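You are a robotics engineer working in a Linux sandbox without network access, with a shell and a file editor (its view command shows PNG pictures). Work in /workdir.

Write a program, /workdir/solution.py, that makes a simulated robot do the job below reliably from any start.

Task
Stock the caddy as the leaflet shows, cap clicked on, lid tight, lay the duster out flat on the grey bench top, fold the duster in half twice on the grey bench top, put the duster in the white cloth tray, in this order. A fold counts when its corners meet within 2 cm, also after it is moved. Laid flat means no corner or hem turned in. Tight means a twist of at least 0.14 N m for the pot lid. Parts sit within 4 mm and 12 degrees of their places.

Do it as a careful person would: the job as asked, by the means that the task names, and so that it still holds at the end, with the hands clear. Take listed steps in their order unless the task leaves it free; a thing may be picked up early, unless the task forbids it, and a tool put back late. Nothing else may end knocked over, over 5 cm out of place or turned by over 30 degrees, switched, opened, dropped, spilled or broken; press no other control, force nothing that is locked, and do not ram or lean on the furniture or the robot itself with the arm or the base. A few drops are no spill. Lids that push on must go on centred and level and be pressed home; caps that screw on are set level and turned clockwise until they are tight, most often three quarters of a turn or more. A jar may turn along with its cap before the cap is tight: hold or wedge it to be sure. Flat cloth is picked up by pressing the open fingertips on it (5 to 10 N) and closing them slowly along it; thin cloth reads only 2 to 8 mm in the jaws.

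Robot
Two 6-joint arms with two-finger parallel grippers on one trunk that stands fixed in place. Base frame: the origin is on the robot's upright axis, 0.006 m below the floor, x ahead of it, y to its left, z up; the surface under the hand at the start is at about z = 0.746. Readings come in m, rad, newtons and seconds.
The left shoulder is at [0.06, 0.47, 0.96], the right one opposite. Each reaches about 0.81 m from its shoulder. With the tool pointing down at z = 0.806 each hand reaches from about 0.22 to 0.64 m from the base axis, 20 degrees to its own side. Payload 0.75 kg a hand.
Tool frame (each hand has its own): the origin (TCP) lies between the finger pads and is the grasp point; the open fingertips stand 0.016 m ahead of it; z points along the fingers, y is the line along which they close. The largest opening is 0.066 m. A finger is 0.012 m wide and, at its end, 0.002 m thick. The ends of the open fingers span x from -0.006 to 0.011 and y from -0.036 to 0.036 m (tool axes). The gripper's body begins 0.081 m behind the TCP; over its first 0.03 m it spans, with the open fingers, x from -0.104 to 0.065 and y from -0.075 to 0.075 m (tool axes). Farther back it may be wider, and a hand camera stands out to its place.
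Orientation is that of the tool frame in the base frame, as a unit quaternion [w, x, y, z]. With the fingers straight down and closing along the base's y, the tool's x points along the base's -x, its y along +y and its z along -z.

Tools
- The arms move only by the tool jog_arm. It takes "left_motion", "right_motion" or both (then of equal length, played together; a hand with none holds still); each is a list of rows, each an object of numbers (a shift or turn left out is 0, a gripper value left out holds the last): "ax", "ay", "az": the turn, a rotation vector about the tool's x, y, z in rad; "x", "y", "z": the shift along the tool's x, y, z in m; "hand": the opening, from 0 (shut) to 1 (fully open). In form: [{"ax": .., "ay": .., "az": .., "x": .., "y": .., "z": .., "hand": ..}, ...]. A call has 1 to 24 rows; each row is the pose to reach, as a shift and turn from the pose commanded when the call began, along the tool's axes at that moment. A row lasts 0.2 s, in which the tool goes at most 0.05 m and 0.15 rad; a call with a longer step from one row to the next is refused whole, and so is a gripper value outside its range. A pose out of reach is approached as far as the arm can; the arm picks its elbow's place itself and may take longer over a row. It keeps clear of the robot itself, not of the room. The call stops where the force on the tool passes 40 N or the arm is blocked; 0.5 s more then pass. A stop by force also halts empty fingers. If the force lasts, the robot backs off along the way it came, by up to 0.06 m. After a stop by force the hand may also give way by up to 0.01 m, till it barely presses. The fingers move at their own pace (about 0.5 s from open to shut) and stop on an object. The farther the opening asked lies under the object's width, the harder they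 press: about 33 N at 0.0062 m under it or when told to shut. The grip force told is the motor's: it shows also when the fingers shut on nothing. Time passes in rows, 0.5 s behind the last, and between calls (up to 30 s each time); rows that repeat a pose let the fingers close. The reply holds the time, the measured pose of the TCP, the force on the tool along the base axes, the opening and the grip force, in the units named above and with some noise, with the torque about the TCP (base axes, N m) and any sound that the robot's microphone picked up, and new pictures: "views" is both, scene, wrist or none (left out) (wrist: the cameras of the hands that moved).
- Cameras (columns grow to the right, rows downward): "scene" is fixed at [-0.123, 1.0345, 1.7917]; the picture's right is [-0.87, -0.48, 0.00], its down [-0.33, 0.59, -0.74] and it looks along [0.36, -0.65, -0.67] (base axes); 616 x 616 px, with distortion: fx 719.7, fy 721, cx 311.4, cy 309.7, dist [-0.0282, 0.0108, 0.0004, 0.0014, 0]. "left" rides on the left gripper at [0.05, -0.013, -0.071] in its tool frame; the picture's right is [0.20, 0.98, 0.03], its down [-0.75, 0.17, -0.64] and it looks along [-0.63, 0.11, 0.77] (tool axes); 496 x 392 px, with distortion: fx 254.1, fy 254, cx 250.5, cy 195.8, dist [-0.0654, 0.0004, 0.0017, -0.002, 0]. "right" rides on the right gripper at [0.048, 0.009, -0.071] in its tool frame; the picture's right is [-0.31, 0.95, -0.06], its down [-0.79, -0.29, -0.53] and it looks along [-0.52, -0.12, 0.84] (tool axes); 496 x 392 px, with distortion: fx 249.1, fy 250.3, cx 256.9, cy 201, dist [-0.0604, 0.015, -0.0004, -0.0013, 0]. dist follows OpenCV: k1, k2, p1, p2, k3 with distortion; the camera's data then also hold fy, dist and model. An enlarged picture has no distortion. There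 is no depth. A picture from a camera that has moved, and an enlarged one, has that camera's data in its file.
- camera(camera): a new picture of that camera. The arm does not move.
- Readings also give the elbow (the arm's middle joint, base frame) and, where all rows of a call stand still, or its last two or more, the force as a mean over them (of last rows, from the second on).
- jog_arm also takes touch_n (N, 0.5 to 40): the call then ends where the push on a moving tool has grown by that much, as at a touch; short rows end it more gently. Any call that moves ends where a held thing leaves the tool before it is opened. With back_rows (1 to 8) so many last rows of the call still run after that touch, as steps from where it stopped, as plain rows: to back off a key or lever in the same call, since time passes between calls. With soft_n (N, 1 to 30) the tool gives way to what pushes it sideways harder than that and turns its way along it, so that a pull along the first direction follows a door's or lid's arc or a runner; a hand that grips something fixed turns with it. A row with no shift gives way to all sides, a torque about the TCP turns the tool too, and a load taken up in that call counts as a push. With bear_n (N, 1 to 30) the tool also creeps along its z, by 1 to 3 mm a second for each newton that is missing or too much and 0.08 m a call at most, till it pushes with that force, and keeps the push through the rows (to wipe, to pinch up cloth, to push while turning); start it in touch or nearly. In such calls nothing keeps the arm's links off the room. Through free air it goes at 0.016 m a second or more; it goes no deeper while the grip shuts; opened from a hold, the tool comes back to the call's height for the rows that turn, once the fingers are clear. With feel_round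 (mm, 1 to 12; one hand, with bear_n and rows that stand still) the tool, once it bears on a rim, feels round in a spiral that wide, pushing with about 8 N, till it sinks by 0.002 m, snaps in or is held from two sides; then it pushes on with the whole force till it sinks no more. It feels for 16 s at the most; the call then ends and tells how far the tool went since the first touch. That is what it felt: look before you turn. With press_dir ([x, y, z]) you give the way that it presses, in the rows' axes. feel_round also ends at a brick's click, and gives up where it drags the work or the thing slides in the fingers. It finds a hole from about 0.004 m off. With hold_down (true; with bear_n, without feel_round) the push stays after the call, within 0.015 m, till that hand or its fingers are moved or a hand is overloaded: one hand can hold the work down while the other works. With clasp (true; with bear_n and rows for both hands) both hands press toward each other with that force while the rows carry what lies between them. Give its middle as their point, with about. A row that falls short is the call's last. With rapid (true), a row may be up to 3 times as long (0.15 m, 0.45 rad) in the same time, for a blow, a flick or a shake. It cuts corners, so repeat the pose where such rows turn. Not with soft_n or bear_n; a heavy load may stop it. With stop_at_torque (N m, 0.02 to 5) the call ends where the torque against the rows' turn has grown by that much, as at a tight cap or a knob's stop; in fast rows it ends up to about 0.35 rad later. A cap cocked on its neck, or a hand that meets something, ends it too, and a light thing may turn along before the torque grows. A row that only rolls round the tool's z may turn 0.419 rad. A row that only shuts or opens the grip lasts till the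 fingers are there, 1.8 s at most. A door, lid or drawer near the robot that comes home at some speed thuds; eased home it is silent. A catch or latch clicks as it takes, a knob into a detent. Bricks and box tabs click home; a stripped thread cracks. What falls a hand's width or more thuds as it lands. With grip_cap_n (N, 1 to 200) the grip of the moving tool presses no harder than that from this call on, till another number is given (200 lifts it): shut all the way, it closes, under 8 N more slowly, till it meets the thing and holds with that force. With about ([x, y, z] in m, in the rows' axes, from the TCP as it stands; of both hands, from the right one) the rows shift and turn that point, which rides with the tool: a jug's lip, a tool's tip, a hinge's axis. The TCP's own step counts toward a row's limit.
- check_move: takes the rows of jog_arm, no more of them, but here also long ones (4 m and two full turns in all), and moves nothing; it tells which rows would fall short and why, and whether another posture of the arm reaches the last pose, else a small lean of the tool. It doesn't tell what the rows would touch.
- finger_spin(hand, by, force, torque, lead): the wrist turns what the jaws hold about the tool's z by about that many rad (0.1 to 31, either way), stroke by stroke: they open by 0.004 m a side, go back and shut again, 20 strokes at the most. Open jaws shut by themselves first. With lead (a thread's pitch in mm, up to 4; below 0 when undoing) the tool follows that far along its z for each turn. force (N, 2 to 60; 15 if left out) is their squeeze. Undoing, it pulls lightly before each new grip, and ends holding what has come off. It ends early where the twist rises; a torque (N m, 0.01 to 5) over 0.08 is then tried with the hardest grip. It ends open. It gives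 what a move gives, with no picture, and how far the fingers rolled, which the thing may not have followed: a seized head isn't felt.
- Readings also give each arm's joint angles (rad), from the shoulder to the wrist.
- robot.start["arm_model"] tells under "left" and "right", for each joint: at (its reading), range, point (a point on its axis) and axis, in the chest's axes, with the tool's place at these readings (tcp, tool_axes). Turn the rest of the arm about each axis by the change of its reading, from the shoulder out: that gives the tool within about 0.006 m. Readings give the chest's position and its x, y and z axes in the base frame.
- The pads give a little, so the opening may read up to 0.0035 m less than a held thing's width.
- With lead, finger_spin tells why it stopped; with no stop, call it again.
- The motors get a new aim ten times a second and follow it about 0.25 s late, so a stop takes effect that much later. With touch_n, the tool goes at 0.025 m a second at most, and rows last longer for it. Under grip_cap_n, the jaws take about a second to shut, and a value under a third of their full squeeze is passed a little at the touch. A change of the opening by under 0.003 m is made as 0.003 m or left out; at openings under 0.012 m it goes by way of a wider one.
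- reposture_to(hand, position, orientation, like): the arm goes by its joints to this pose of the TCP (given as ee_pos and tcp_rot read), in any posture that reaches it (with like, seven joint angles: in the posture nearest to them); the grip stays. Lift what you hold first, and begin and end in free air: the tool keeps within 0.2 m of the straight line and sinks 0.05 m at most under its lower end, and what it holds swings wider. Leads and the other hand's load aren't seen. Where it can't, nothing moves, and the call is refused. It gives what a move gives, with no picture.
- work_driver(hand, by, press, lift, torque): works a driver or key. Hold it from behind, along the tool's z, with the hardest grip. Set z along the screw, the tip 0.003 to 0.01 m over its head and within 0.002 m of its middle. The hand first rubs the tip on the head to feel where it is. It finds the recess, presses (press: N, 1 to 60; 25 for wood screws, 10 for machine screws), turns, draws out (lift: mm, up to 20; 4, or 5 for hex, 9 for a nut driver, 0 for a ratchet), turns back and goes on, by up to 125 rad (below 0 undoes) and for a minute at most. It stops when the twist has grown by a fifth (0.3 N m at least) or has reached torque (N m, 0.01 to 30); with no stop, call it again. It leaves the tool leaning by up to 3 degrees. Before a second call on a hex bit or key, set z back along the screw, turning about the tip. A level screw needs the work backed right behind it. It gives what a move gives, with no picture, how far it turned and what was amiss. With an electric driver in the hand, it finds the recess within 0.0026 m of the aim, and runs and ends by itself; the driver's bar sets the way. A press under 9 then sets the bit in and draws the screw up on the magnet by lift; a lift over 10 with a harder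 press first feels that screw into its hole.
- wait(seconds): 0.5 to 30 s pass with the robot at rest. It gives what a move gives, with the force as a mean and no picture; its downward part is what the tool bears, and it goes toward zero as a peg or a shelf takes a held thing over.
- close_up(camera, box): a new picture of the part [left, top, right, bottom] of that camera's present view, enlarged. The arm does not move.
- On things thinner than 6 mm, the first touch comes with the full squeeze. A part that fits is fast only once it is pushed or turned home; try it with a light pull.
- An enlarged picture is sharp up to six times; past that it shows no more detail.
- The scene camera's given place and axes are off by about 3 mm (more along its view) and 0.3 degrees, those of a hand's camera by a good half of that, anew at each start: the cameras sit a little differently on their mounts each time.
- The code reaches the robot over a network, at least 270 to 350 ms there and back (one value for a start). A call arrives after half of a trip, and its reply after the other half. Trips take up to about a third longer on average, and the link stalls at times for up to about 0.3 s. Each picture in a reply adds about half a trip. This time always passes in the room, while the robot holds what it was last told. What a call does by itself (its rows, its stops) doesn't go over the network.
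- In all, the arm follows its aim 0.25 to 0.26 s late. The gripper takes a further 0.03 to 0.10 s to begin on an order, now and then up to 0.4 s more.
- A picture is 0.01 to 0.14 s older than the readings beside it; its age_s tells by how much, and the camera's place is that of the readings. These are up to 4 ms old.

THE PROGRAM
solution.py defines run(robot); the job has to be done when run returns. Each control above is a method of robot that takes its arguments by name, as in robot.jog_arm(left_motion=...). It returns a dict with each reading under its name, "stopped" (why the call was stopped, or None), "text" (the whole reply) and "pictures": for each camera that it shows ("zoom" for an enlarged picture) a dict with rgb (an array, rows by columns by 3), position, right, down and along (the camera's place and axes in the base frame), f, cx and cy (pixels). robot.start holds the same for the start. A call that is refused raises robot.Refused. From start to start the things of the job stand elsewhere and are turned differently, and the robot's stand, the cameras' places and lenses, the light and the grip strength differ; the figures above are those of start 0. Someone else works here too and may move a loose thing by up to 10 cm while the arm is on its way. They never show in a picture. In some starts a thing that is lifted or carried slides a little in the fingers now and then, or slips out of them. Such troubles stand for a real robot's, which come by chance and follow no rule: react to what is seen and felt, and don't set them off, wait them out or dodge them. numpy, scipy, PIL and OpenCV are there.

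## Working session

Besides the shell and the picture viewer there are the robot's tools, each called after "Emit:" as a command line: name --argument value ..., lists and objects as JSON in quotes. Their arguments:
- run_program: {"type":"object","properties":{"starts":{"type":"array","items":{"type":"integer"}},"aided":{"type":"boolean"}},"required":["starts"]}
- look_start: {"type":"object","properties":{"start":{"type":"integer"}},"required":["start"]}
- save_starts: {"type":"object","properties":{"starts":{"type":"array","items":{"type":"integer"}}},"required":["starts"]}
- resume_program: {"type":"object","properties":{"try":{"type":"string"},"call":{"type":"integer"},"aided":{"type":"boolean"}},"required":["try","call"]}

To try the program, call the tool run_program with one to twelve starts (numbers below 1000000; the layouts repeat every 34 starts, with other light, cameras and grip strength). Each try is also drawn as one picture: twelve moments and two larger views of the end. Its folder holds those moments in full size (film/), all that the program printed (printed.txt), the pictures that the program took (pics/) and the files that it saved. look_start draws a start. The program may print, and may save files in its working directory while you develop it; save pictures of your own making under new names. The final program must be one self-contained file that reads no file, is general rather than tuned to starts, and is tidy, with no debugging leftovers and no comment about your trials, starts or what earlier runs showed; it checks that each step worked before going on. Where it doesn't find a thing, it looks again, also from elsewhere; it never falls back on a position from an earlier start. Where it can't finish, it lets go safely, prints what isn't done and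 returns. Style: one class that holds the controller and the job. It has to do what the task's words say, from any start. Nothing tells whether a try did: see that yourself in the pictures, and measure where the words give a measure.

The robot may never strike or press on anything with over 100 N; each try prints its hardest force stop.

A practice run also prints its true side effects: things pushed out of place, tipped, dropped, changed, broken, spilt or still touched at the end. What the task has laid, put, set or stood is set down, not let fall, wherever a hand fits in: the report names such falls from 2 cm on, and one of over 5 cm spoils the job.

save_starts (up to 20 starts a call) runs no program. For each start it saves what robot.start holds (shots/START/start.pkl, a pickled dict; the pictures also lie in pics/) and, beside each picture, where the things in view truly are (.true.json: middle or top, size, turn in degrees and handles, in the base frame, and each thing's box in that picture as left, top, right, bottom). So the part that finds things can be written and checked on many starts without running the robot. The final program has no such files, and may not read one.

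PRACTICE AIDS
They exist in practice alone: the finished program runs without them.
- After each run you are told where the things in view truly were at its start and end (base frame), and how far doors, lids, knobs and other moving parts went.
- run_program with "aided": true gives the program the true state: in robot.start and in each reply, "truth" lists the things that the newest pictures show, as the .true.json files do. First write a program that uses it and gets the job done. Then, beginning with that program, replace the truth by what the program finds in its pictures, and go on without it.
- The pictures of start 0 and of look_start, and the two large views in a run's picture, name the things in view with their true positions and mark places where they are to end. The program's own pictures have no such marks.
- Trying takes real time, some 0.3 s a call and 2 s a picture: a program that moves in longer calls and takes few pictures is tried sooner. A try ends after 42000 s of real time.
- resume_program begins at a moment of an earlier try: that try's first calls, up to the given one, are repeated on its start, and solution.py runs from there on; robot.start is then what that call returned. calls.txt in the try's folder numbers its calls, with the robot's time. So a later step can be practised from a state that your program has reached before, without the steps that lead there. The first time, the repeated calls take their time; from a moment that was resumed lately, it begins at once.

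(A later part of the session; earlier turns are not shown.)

View /workdir/tmp/o.png

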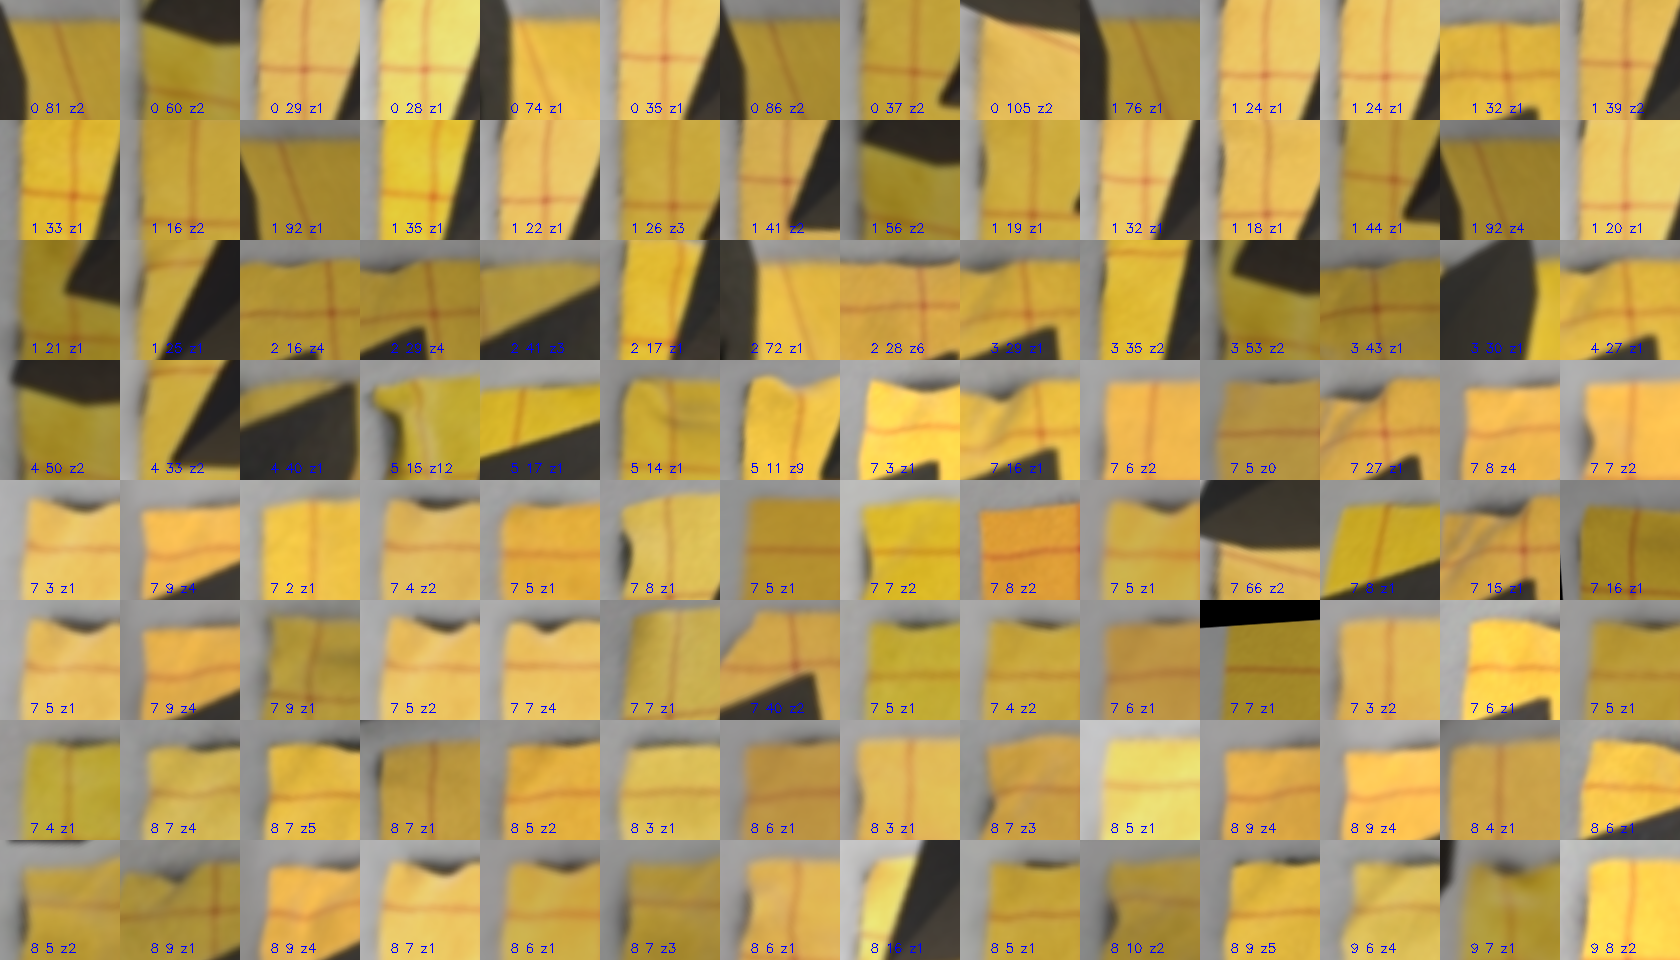

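```bash
cd /workdir && wc -l src/*.py && cat src/70_cloth.py | sed -n 1,420p
```

```text
   307 src/10_head.py
   451 src/20_vision.py
   193 src/30_control.py
   108 src/35_plan.py
   234 src/40_look.py
   187 src/50_find.py
   532 src/60_stock.py
   852 src/70_cloth.py
   116 src/90_job.py
  2980 total

    # ------------------------------------------------------------ room for the duster

    def towed(self, name, shift):
        """Where the caddy comes to stand when it is towed by the can or the pot's lid; it swings in behind them."""
        hitch, caddy = self.seat(name)[:3, 3], self.place["caddy"]
        swerve = wrap(bearing(shift) - bearing(hitch - caddy[:3, 3])) * (1 - np.exp(-length(shift) / 0.14))
        return shifted(hinge(about_z(swerve), hitch) @ caddy, shift)

    def towing(self, name, shift):
        """How to tow the caddy by the can or the pot's lid: (tool pose, opening) or None."""
        hand, here, skip = self.stocker, self.place["caddy"], (name, SEATS[name][0])
        holds = [self.best_hold(hand, (name, grip_of(TOW_AT[name], lean)), skip) for lean in LEANS]
        self.move_caddy(self.towed(name, shift))
        options = [(ease + later - 0.5 * np.arccos(-tool[2, 2]), tool, width) for ease, tool, width in filter(None, holds)
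                   for later in [self.ease(hand, shifted(tool, shift), width, skip)] if later is not None
                   and joint_room(self.posture(hand, shifted(tool, shift + TOW_LAG * unit(shift)))) > -0.06
                   and np.abs(self.posture(hand, tool) - self.posture(hand, shifted(tool, shift))).max() < 1.3]
        self.move_caddy(here)
        return max(options, key=lambda option: option[0])[1:] if options else None

    def tow_caddy(self, name, shift, tool, width):
        hand, before = self.stocker, self.seat(name)[:3, 3]
        self.travel(hand, self.posture(hand, shifted(tool, 0.085 * UP)), width)
        self.track_caddy(self.look(hand, self.caddy_corners()))
        tool = shifted(tool, self.seat(name)[:3, 3] - before)
        self.approach(hand, tool, (0.01, 0.0))
        self.close_on(hand, name, self.seat(name))
        self.held[hand] = None
        self.lost["caddy"] = self.place["caddy"][:3, 3]
        self.slide(hand, shifted(tool, shift + TOW_LAG * unit(shift)), 0.01, touching=True)
        self.note('towed', name, shift, (self.tool(hand) - shifted(tool, shift))[:3, 3] * 1000, self.force(hand))  #D
        self.move_caddy(self.towed(name, shift))
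        self.slide(hand, self.tool(hand), touching=True)
        self.set_jaws(hand, width)
        self.slide(hand, shifted(self.tool(hand), 0.09 * UP))
        self.refind_caddy()
        del self.lost["caddy"]
        self.note('   now', self.place["caddy"][:3, 3], [(n, self.true(n)['centre'][2], self.true(n)['tilt'], self.true(n)['yaw']) for n in ('can', 'oil', 'cap', 'lid', 'pot', 'caddy') if self.true(n)])  #D

    def tows(self):
        """The tows that keep the caddy on the bench and clear of the other things: (part to hold, shift)."""
        for name, way in itertools.product(TOW_AT, np.arange(-5, 6) * 0.15):
            for far in np.arange(0.04, 0.33, 0.03):
                shift = far * np.sign(HOLES[SEATS[name][0]][0]) * heading(bearing(self.place["caddy"][:, 0]) + way)
                edge = even_ring(self.caddy_corners(self.towed(name, shift))[:4], 0.02)
                if self.bench_margin(edge).min() < 0.03 or any(distance_to(thing, self.place[thing], edge).min() < 0.03
                                                               for thing in {"leaflet", "tray", "rest"} & set(self.place)):
                    break
                yield name, shift

    def choose_site(self, tows):
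        """Choose where the duster is to lie flat; gives the tow that makes room for it there, or None."""
        sites = np.array([pose(about_z(yaw), spot) for yaw in np.arange(-3, 4) * 0.1
                          for spot in level_grid(np.array([0.44, -0.02, self.level]), 0.15, 0.015).reshape(-1, 3)
                          if abs(spot[0] - 0.44) < 0.07])

        def placed(points):
            return np.vstack(points) @ sites[:, :3, :3].transpose(0, 2, 1) + sites[:, None, :3, 3] + 0.003 * UP

        def crowding(name, frame, points, enough):
            gaps = distance_to(name, frame, points.reshape(-1, 3)).reshape(len(sites), -1).min(1)
            return np.maximum(enough - gaps, 0) ** 2 + 4 * np.maximum(0.025 - gaps, 0) ** 2

        rims = placed([even_ring(box_corners(size)[:4], 0.0447) + 0.02 * (size[0] > size[1]) * EX
                       for size in (DUSTER_SIZE, DUSTER_SIZE[[1, 0, 2]], 0.4 * DUSTER_SIZE)])
        fingers, wrists = (placed([(x, SENSE[hand] * y, 0) for x in (-0.09, -0.035, 0.02, 0.075) for hand in HANDS]) for y in (0.215, 0.25))
        reach = length(flat(placed([(0.11, -0.145 * SENSE[hand], 0) for hand in HANDS]) - list(SHOULDER.values()))).max(1)
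        crowded = (sum(0.6 * crowding(name, self.place[name], points, 0.06) for points in (rims, fingers)
                       for name in ("tray", "rest", "leaflet") if name in self.place)
                   + 2 * np.maximum(0.035 - self.bench_margin(rims).min(1), 0) ** 2 + 0.5 * np.maximum(reach - 0.58, 0) ** 2
                   + 3 * np.maximum(0.265 - rims[..., 0].min(1), 0) ** 2)
        options = []
        for name, shift in [("can", np.zeros(3)), *tows]:
            caddy = self.towed(name, shift)
            total = crowded + 0.6 * crowding("caddy", caddy, rims, 0.11) + 0.6 * crowding("caddy", caddy, wrists, 0.1)
            cost = 0.0004 * shift.any() + 0.002 * length(shift) + 0.001 * length(caddy[:3, 0] - self.place["caddy"][:3, 0])
            options.append((total.min() + cost, name, shift, sites[total.argmin()]))
        for cost, name, shift, self.site in sorted(options, key=lambda option: option[0]):
            self.note('site', cost * 1e3, shift, self.site[:3, 3], bearing(self.site[:, 0]))  #D
            if not shift.any():
                return None
            towing = self.towing(name, shift)
            if towing:
                return name, shift, *towing

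    def clear_site(self):
        """Choose where the duster is to be spread, and draw the caddy aside while it is in the way."""
        self.park(self.caddy_corners())
        self.find_tray()
        if self.caddy_home is None:
            self.caddy_home = self.place["caddy"]
        for left in range(3, -1, -1):
            tow = self.choose_site(self.tows() if left else ())
            if not tow:
                return
            self.tow_caddy(*tow)

    def return_caddy(self):
        """Draw the caddy back to where it stood."""
        def astray(frame):
            return length(self.caddy_corners(frame) - self.caddy_corners(self.caddy_home)).mean()

        for _ in range(3):
            tows = sorted((tow for tow in self.tows() if astray(self.towed(*tow)) < astray(self.place["caddy"]) - 0.02),
                          key=lambda tow: astray(self.towed(*tow)))
            tow = next(((*tow, *towing) for tow in tows[:20] for towing in [self.towing(*tow)] if towing), None)
            if tow:
                self.tow_caddy(*tow)

    # ------------------------------------------------------------ handling cloth

    def cloth_chart(self, views, grid):
        """For places on the bench: 1 where the duster shows, -1 where a view shows bare ground, else 0."""
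        cloth, bare = 0.0, 0.0
        for view in views:
            share, (_, saturation, value) = tint(view, "cloth").copy(), cv2.split(view["hsv"])
            for name in {"rest", "oil", "rod", "brush"} & set(self.place):
                hull = cv2.convexHull(project(view, self.extent(name, margin=0.004)).clip(-9999, 9999).astype(np.int32))
                cv2.fillConvexPoly(share, hull * (np.abs(hull).max() < 9999), 0)
            pixels, printed = project(view, grid), self.on_leaflet(view, grid.reshape(-1, 3)).reshape(grid.shape[:-1])
            cloth = np.maximum(cloth, sample(share, pixels) * ~printed)
            bare = np.maximum(bare, sample(cv2.erode(ramp(value, 0.64, 0.76) * ramp(saturation, 0.28, 0.18), np.ones((3, 3))), pixels))
        return cloth * (1 - bare) - bare

    def see_duster(self):
        """The duster's rim on the bench, as both hands' cameras see it from above; each sees what the other's fingers hide."""
        for half in (0.3, 0.45, 0.45, 0.3):
            centre, goals = flat(self.place["duster"][:3, 3]) + self.level * UP, {}
            for hand, aside in zip(HANDS, centre + [(-0.135, 0.1, 0.0), (0.015, -0.1, 0.0)]):
                q = self.outlook(hand, aside, 0.4, SENSE[hand] * np.pi / 2 - bearing(aside - SHOULDER[hand]))
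                goals[hand] = self.resting_posture(hand) if q is None else q
            self.go(goals, dict.fromkeys(HANDS, OPENING))
            views, grid = [self.look(hand) for hand in HANDS], level_grid(centre, half, 0.0015)
            rim = rim_of(np.maximum(self.cloth_chart(views, grid + 0.002 * UP), 0), grid)
            if rim is not None:
                self.place["duster"] = pose(self.place["duster"][:3, :3], (rim.min(0) + rim.max(0)) / 2)
                if length(self.place["duster"][:3, 3] - centre) < 0.08:
                    self.cloth_note(views, rim)  #D
                    return rim
        raise RuntimeError("the duster was not found")

    def tips(self, hand):
        """The pose of the fingertips."""
        return self.tool(hand) @ pose(np.eye(3), TIPS)

    def next_posture(self, hand, tips, last):
        """The posture a step from the last that has the fingertips at a pose, turned from it as little as the joints allow."""
        def misfit(q):
            return six_of(inverse(tips) @ self.tool(hand, q) @ pose(np.eye(3), TIPS)) * np.repeat([1.0, 100.0], 3)

        q, last = self.posture(hand, tips @ pose(np.eye(3), -TIPS)), np.clip(last, *SWEEP_RANGE)
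        low, high = np.clip([last - 0.3, last + 0.3], *SWEEP_RANGE)
        return q if ((low < q) & (q < high)).all() else least_squares(misfit, last, bounds=(low, high), ftol=1e-4).x

    def joint_rows(self, rows):
        """The joint paths that take the fingertips through rows of stances."""
        paths = {hand: [] for hand in rows[0]}
        for stances, (hand, path) in itertools.product(rows, paths.items()):
            path.append(self.next_posture(hand, stances[hand], [self.q[hand], *path][-1]))
        return paths

    def sweep_rows(self, stops, step):
        """The stances, row by row, that take the fingertips of one or both hands in step through some poses."""
        stops = [{hand: self.tips(hand) for hand in stops[0]}, *stops]
        moves = np.array([[six_of(inverse(a[hand]) @ b[hand]) for hand in a] for a, b in zip(stops, stops[1:])])
        rows = np.r_[0, np.cumsum(np.maximum(length(moves[..., :3]) / 0.12, length(moves[..., 3:]) / step).max(1) + 1e-6)]
        parts = np.interp(self.eased(rows[-1]) * rows[-1], rows, range(len(rows)))
        return [{hand: between(stops[i][hand], stops[i + 1][hand], part - i) for hand in stops[0]}
                for part in parts for i in [min(int(part), len(moves) - 1)]]

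    def sweep(self, stops, step=0.02, widths=None, touching=True):
        self.follow(self.joint_rows(self.sweep_rows(stops, step)), widths, touching)

    def stances(self, hand, spot, ways, moves=()):
        """Poses of fingertips that stand level round a spot, close along one of some ways and can make some moves.

        Gives (merit, the pose and those that it moves to), the best first.
        """
        options = []
        for way, flip, lean in itertools.product(np.atleast_2d(ways), (-1, 1), np.arange(-6, 7) * 0.14):
            path = [move @ pose(pointing_down(bearing(way) + flip * np.pi / 2, lean), spot) for move in (np.eye(4), *moves)]
            tools = [tips @ pose(np.eye(3), -TIPS) for tips in path]
            eases = list(itertools.takewhile(lambda ease: ease is not None, (self.ease(hand, tool, 0.05, ()) for tool in tools)))
            if len(eases) == len(tools) and np.abs(np.diff([self.posture(hand, tool) for tool in tools], axis=0)).max(initial=0) < 2.6:
                options.append((np.mean(eases) - 0.6 * abs(lean) - 0.3 * SENSE[hand] * path[0][1, 0], path))
        return sorted(options, key=lambda option: -option[0])

    def postures(self, stances):
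        return {hand: self.posture(hand, tips @ pose(np.eye(3), -TIPS)) for hand, tips in stances.items()}

    def pair_up(self, options):
        """The best stances of both hands that keep them apart: (merit, poses) or None."""
        for pair in sorted(itertools.product(*options.values()), key=lambda pair: -pair[0][0] - pair[1][0])[:400]:
            stops = [dict(zip(options, stop)) for stop in zip(pair[0][1], pair[1][1])]
            if all(self.hand_gap(self.postures(stop)) > 0.025 for stop in stops):
                return pair[0][0] + pair[1][0], stops[0]
        return None

    def press(self, rows, widths, force):
        """Take the fingertips through rows of stances and openings while they bear on the bench."""
        aims = {hand: self.lead(hand, path) + [self.strain(hand, q, force * ramp(i, -1, 1)) for i, q in enumerate(path)]
                for hand, path in self.joint_rows(rows).items()}
        self.play(aims, dict.fromkeys(aims, widths))

    def stroke(self, stances, widths, force, outward=None):
        """Move the fingertips along the cloth: both alike, or the outward one while the other stays."""
        self.press([self.raised(stances, 0.0, outward, width / 2) for width in widths], widths, force)

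    def holds_cloth(self, hand):
        return 0.0008 < self.width(hand) < 0.02

    def check_hold(self, hands):
        if not all(map(self.holds_cloth, hands)):
            raise RuntimeError("the duster slipped out of the fingers")

    @staticmethod
    def raised(stances, height, moves=None, part=1.0):
        return {hand: shifted(tips, height * UP + part * (moves or {}).get(hand, 0.0)) for hand, tips in stances.items()}

    def hover_over(self, stances, width, beside=False):
        """Go to some poses of the fingertips; a hand that goes alone sends the other away, unless it is to work beside it."""
        goals = {hand: self.posture(hand, self.within_reach(hand, tips[:3, :3], tips[:3, 3])) for hand, tips in stances.items()}
        if len(goals) == 1 and not beside:
            return self.travel(*goals.popitem(), width)
        self.go(goals, dict.fromkeys(goals, width))

    def take_aim(self, stances, rim):
        """Come over some stances and correct them by how each hand's own camera sees the duster's rim."""
        self.hover_over(self.raised(stances, 0.03, {hand: tips[:3, 2] for hand, tips in stances.items()}, -0.1), OPENING)
        edges, aimed = [(rim[::2] + 0.002 * UP, unit(np.roll(rim, -3, 0) - np.roll(rim, 3, 0))[::2], "cloth")], {}
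        for hand, tips in stances.items():
            view = self.look(hand)
            frame = fit_pose([view], lambda eye: edges, np.eye(4), [0, 0, 0, 0.004, 0.004, 0], (0.016, 0.012, 0.008))[0]
            grid = level_grid(tips[:3, 3], 0.012, 0.003)
            self.note('aim', hand, frame[:2, 3] * 1000, sample(tint(view, "cloth"), project(view, grid)).mean()); self.draw(view, lambda eye: edges, frame, 'aim')  #D
            if sample(tint(view, "cloth"), project(view, grid)).mean() < 0.3:
                raise RuntimeError("the duster is not where it was")
            aimed[hand] = frame @ tips
        return aimed

    def touch_down(self, stances, width, height=0.016):
        self.sweep([self.raised(stances, height)], 0.025, dict.fromkeys(stances, width), False)
        self.sweep([self.raised(stances, 0.002)], 0.008)

    def gather(self, stances, width, force, outward=None):
        """Shut the fingertips along the cloth: from both sides, or from outward to a finger that stays."""
        widths = np.r_[width, np.linspace(width, 0, 8)]
        self.stroke(stances, widths, force, outward)
        if max(map(self.width, stances)) > 0.012:
            self.press([stances] * 2, 0.0, force)
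        self.press([self.raised(stances, 0.004)] * 2, 0.0, 0.0)
        for hand in stances: self.note('pinch', hand, width, force, self.width(hand), self.force(hand), (self.tips(hand) - stances[hand])[:3, 3] * 1000, stances[hand][:2, 3] * 1000, 'lean', np.arccos(-stances[hand][2, 2]))  #D

    def pinch(self, stances, width, force, outward):
        """Take hold of flat cloth; a hand that stays empty tries again, wider and harder."""
        empty = stances
        for more, tilt in ((0.0, 0.0), (2.0, 0.035), (4.0, -0.07)):
            empty = {hand: tips @ pose(turn(tilt * EX), 0) for hand, tips in empty.items()}
            self.touch_down(self.raised(empty, 0.0, outward, width / 2), width)
            self.gather(empty, width, force + more, outward)
            empty = {hand: tips for hand, tips in empty.items() if not self.holds_cloth(hand)}
            if not empty:
                break
            self.stroke(empty, np.linspace(0, width, 5), 2.0, outward)
            width = min(width + 0.006, OPENING)
        self.check_hold(stances)

    def rub(self, stances, frame, goal, width, force):
        """Draw and turn the fingertips, and the cloth under them, along the bench as a frame goes to a goal."""
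        step = six_of(inverse(frame) @ goal)
        parts = np.r_[0, 0, self.eased(max(length(step[3:]) / 0.014, length(step[:3]) / 0.09))]
        self.touch_down(stances, width)
        self.press([{hand: between(frame, goal, part) @ inverse(frame) @ tips for hand, tips in stances.items()}
                    for part in parts], width, force)
        self.sweep([self.raised({hand: self.tips(hand) for hand in stances}, 0.07)], touching=False)

    # ------------------------------------------------------------ spreading

    def site_corner(self, hand, side, inset=0.0):
        """A corner of the site: side is -1 for the near edge and 1 for the far one."""
        return carry(self.site, (DUSTER_SIZE / 2 - inset) * [side, -SENSE[hand], 0])

    def loose_side(self):
        """The side of the site where the duster has been stretched least."""
        return -self.hem[2] if self.hem else -1

    def draw_corner(self, rim, jobs, pinned=False):
        """Of some jobs, each a point of the rim and a goal, do the longest: slide that corner of the duster there.

        If it is to be pinned, the other hand holds its far end down meanwhile.
        """
        options = []
        for (index, goal), hand in itertools.product(jobs, HANDS):
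            inward = unit(rim[index - 15] + rim[(index + 15) % len(rim)] - 2 * rim[index])
            spot = rim[index] + 0.014 * inward
            options += [(merit + 10 * length(goal - spot) - 0.5 * abs(path[0][:3, 1] @ inward), hand, path[0], goal - spot)
                        for merit, path in self.stances(hand, spot, ANY_WAY, [pose(np.eye(3), part * (goal - spot)) for part in (0.5, 1.0)])
                        if not pinned or SENSE[hand] * (spot - rim.mean(0))[1] < 0]
        if not options:
            raise RuntimeError("the duster is out of reach")
        _, hand, tips, move = max(options, key=lambda option: option[0])
        self.note('PULL', hand, tips[:2, 3], move[:2], pinned)  #D
        self.pulls += 1
        self.take_aim({hand: tips}, rim)
        self.place["duster"] = shifted(self.place["duster"], move / 2)
        end = rim[(rim @ move).argmin()]
        pair = pinned and self.pair_up({hand: [(0.0, [tips])], OTHER[hand]: self.stances(
            OTHER[hand], end + 0.02 * unit(rim.mean(0) - end), ANY_WAY)})
        if pair:
            pin = {OTHER[hand]: pair[1][OTHER[hand]]}
            self.hover_over(self.raised(pair[1], 0.07), 0.012)
            self.touch_down(pair[1], 0.012)
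            self.press([pin] * 3, 0.012, 7.0)
        self.rub({hand: tips}, tips, shifted(tips, move), 0.012, 3.0)
        if pair:
            self.sweep([self.raised(pin, 0.07)], touching=False)

    def pull_out(self, rim):
        """Draw an end of a heap's loose side toward its corner of the site, and farther if the heap has not opened."""
        inset = 0.035 - 0.02 * np.clip(self.pulls - 1, 0, 2) * EY
        side = self.loose_side() * (-1) ** (self.pulls // 4)
        self.draw_corner(rim, [((rim @ self.site[:3, :3] @ [side, -0.6 * SENSE[hand], 0]).argmax(), self.site_corner(hand, side, inset))
                               for hand in HANDS], self.pulls > 2 and ring_area(rim) < 0.6 * DUSTER_AREA)

    @staticmethod
    def corner_hold(hand, tips, outward, way, hanging, twist=0.0):
        """The orientation of a hand that has pinched a corner along its diagonal, as the duster lies (0) or hangs (1).

        The hem leads along a way.  A twist above zero tightens the hem, one below zero the duster's side.
        """
        aside = -SENSE[hand] * np.sign(way[0]) * np.cross(UP, way)
        diagonal = unit((1 - twist) * way + (1 + twist) * aside)
        return (turn((hanging * np.pi / 2 + max(twist, 0.0)) * np.cross(way, UP))
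                @ turn(hanging * np.pi / 2 * np.cross(UP, diagonal)) @ swing(outward, diagonal) @ tips[:3, :3])

    def hems(self, rim, widths):
        """Pairs of corners that may end a hem of one of some widths, the likeliest first.

        A heap is best taken by its near side, and a duster that has been spread by its best hem, if it can be
        the one that hung lowest.  The more pulls have been in vain, the less is asked of a pair, and chance
        keeps a vain choice from lasting.
        """
        options, spread = [], 1.0 if self.hangs else ramp(ring_area(rim) / DUSTER_AREA, 0.62, 0.8)
        vain = max(self.pulls - (1 if self.hangs else 3), 0) * (len(widths) > 1)
        for first, second in itertools.permutations(rim_corners(rim), 2):
            apart, inward = length(second[0] - first[0]), unit(np.cross(UP, second[0] - first[0]))
            ahead = inward @ self.site[:3, 0]
            beyond = -((rim - first[0]) @ inward).min()
            bent = length(np.linspace(first[0], second[0], 20)[:, None] - rim).min(1).mean()
            as_hem = (first[3] + second[3] + 1.5 * np.exp(-((apart + 0.005 - widths) / 0.022) ** 2).max() - 60 * bent
                      - 0.25 * ahead * self.loose_side() + 0.3 * (1 if apart > 0.31 else min(ahead, 0))
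                      + self.random.normal(0, min(0.08 * self.hangs, 0.6) * (len(widths) > 1)))
            score = spread * as_hem + (1 - spread) * (2 * ahead + 1.5 * ramp(apart, 0.22, 0.27) - 1) - 25 * beyond
            if (widths.min() - 0.045 - 0.03 * min(vain, 2) < apart < 0.37 + 0.05 * vain and beyond < 0.06 + 0.02 * vain
                    and score > 0.9 - 0.2 * self.pulls - vain):
                options.append((score, first, second))
                self.note('hem', score, first[0][:2], first[3], second[0][:2], second[3])  #D
        return [option[1:] for option in sorted(options, key=lambda option: -option[0])]

    def hem_grips(self, rim, first, second):
        """How to take a hem by its corners: stances, the ways to the tips and the side of the site for it; or None."""
        inward, options, outward = unit(np.cross(UP, second[0] - first[0])), {}, {}
        side, apart = 1 if inward @ self.site[:3, 0] < -0.5 else -1, length(first[0] - second[0])
        for hand, (tip, hem, flank, square) in zip(HANDS[::-side], [(first[0], first[2], first[1], first[3]), second]):
            if square < 0.4:
                hem, flank = unit(first[0] + second[0] - 2 * tip), inward
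            spots = tip + 0.02 * hem + 0.016 * flank + np.outer(np.arange(0, 0.02, 0.002), hem + flank)
            outward[hand] = -unit(hem + flank)
            spot = spots[np.minimum(ring_depth(rim, spots), 0.012).argmax()] - 0.027 * outward[hand]
            goal = carry(self.hem_line(side, DUSTER_SIZE[int(apart < 0.31)]), [-0.015 * side, -SENSE[hand] * (apart / 2 - 0.03), 0])
            options[hand] = self.stances(hand, spot, outward[hand], [pose(np.eye(3), 0.027 * outward[hand])] + [
                shifted(hinge(self.corner_hold(hand, np.eye(4), outward[hand], side * self.site[:3, 0], hanging), spot),
                        goal - spot + hanging * 0.2 * (UP - side * self.site[:3, 0])) for hanging in (1, 0)])
        pair = self.pair_up(options)
        self.note('grips', side, first[0][:2], second[0][:2], [len(s) for s in options.values()], bool(pair))  #D
        return pair and (pair[1], outward, side)

    def reach_hem(self, rim, widths):
        """How to take the best hem in reach; or None, after a pull that brings one into reach or into sight."""
        hems = self.hems(rim, widths)[:3]
        for corners in hems:
            grips = self.hem_grips(rim, *corners)
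            if grips:
                return grips
        for near, far in (sorted((corner[0] for corner in corners), key=lambda tip: tip[0]) for corners in hems):
            if far[0] - near[0] > 0.15 and self.pulls < 2:
                return self.draw_corner(rim, [(length(rim - near).argmin(), near + 0.075 * unit((rim.mean(0) - near) * EY))])
        return self.pull_out(rim)

    def span(self):
        return length(self.tips("left")[:3, 3] - self.tips("right")[:3, 3])

    def hem_poses(self, line, span, back, height, hanging, twist=0.0):
        """The poses of fingertips that hold a hem so far back from a frame's y axis, where it is to lie, and so high."""
        poses, (stances, outward, side) = {}, self.hem
        for hand in HANDS:
            spot = carry(line, [-side * (HEM_INSET + back), -SENSE[hand] * span / 2, height])
            for part in np.linspace(hanging, 0, 8):
                poses[hand] = pose(self.corner_hold(hand, stances[hand], outward[hand], side * line[:3, 0], part, twist), spot)
                q = self.posture(hand, self.within_reach(hand, poses[hand][:3, :3], spot))
                if (self.clearance(hand, q, 0.0, ("duster", "bench")) > 0.012
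                        and carry(self.tool(hand, q), hand_points(0.0))[:, 2].min() > self.level + min(0.015, height - 0.01)):
                    break
            if part < hanging: self.note('   less hanging', hand, back, height, hanging, part)  #D
        return poses

    def hem_line(self, side, depth=DUSTER_SIZE[0]):
        """Where on a side of the site the held hem is to lie when so much cloth hangs from it."""
        spare = (depth - DUSTER_SIZE[0]) / 2
        return self.site @ pose(np.eye(3), [side * (DUSTER_SIZE[0] + spare - 0.024) / 2 - 0.012 + (side > 0) * 1.2 * spare,
                                            np.clip(-self.site[1, 3], -abs(spare), abs(spare)), 0])

    def hang(self, rim, stances, outward, side):
        """Lift the duster by two corners and stretch the hem between them; gives the span of the hands."""
        self.hem = stances, outward, side
        self.pinch(self.take_aim(stances, rim), 0.036, 4.5, {hand: 1.5 * way for hand, way in outward.items()})
        self.snap('pinched', self.place["duster"][:3, 3], (0.3, 0.36, 0.02))  #D
        span, widest = np.clip(self.span() - 0.015, 0.18, 0.27), max(self.span() - 0.01, 0.31)
        reached, line = 0.0, self.hem_line(side)
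```

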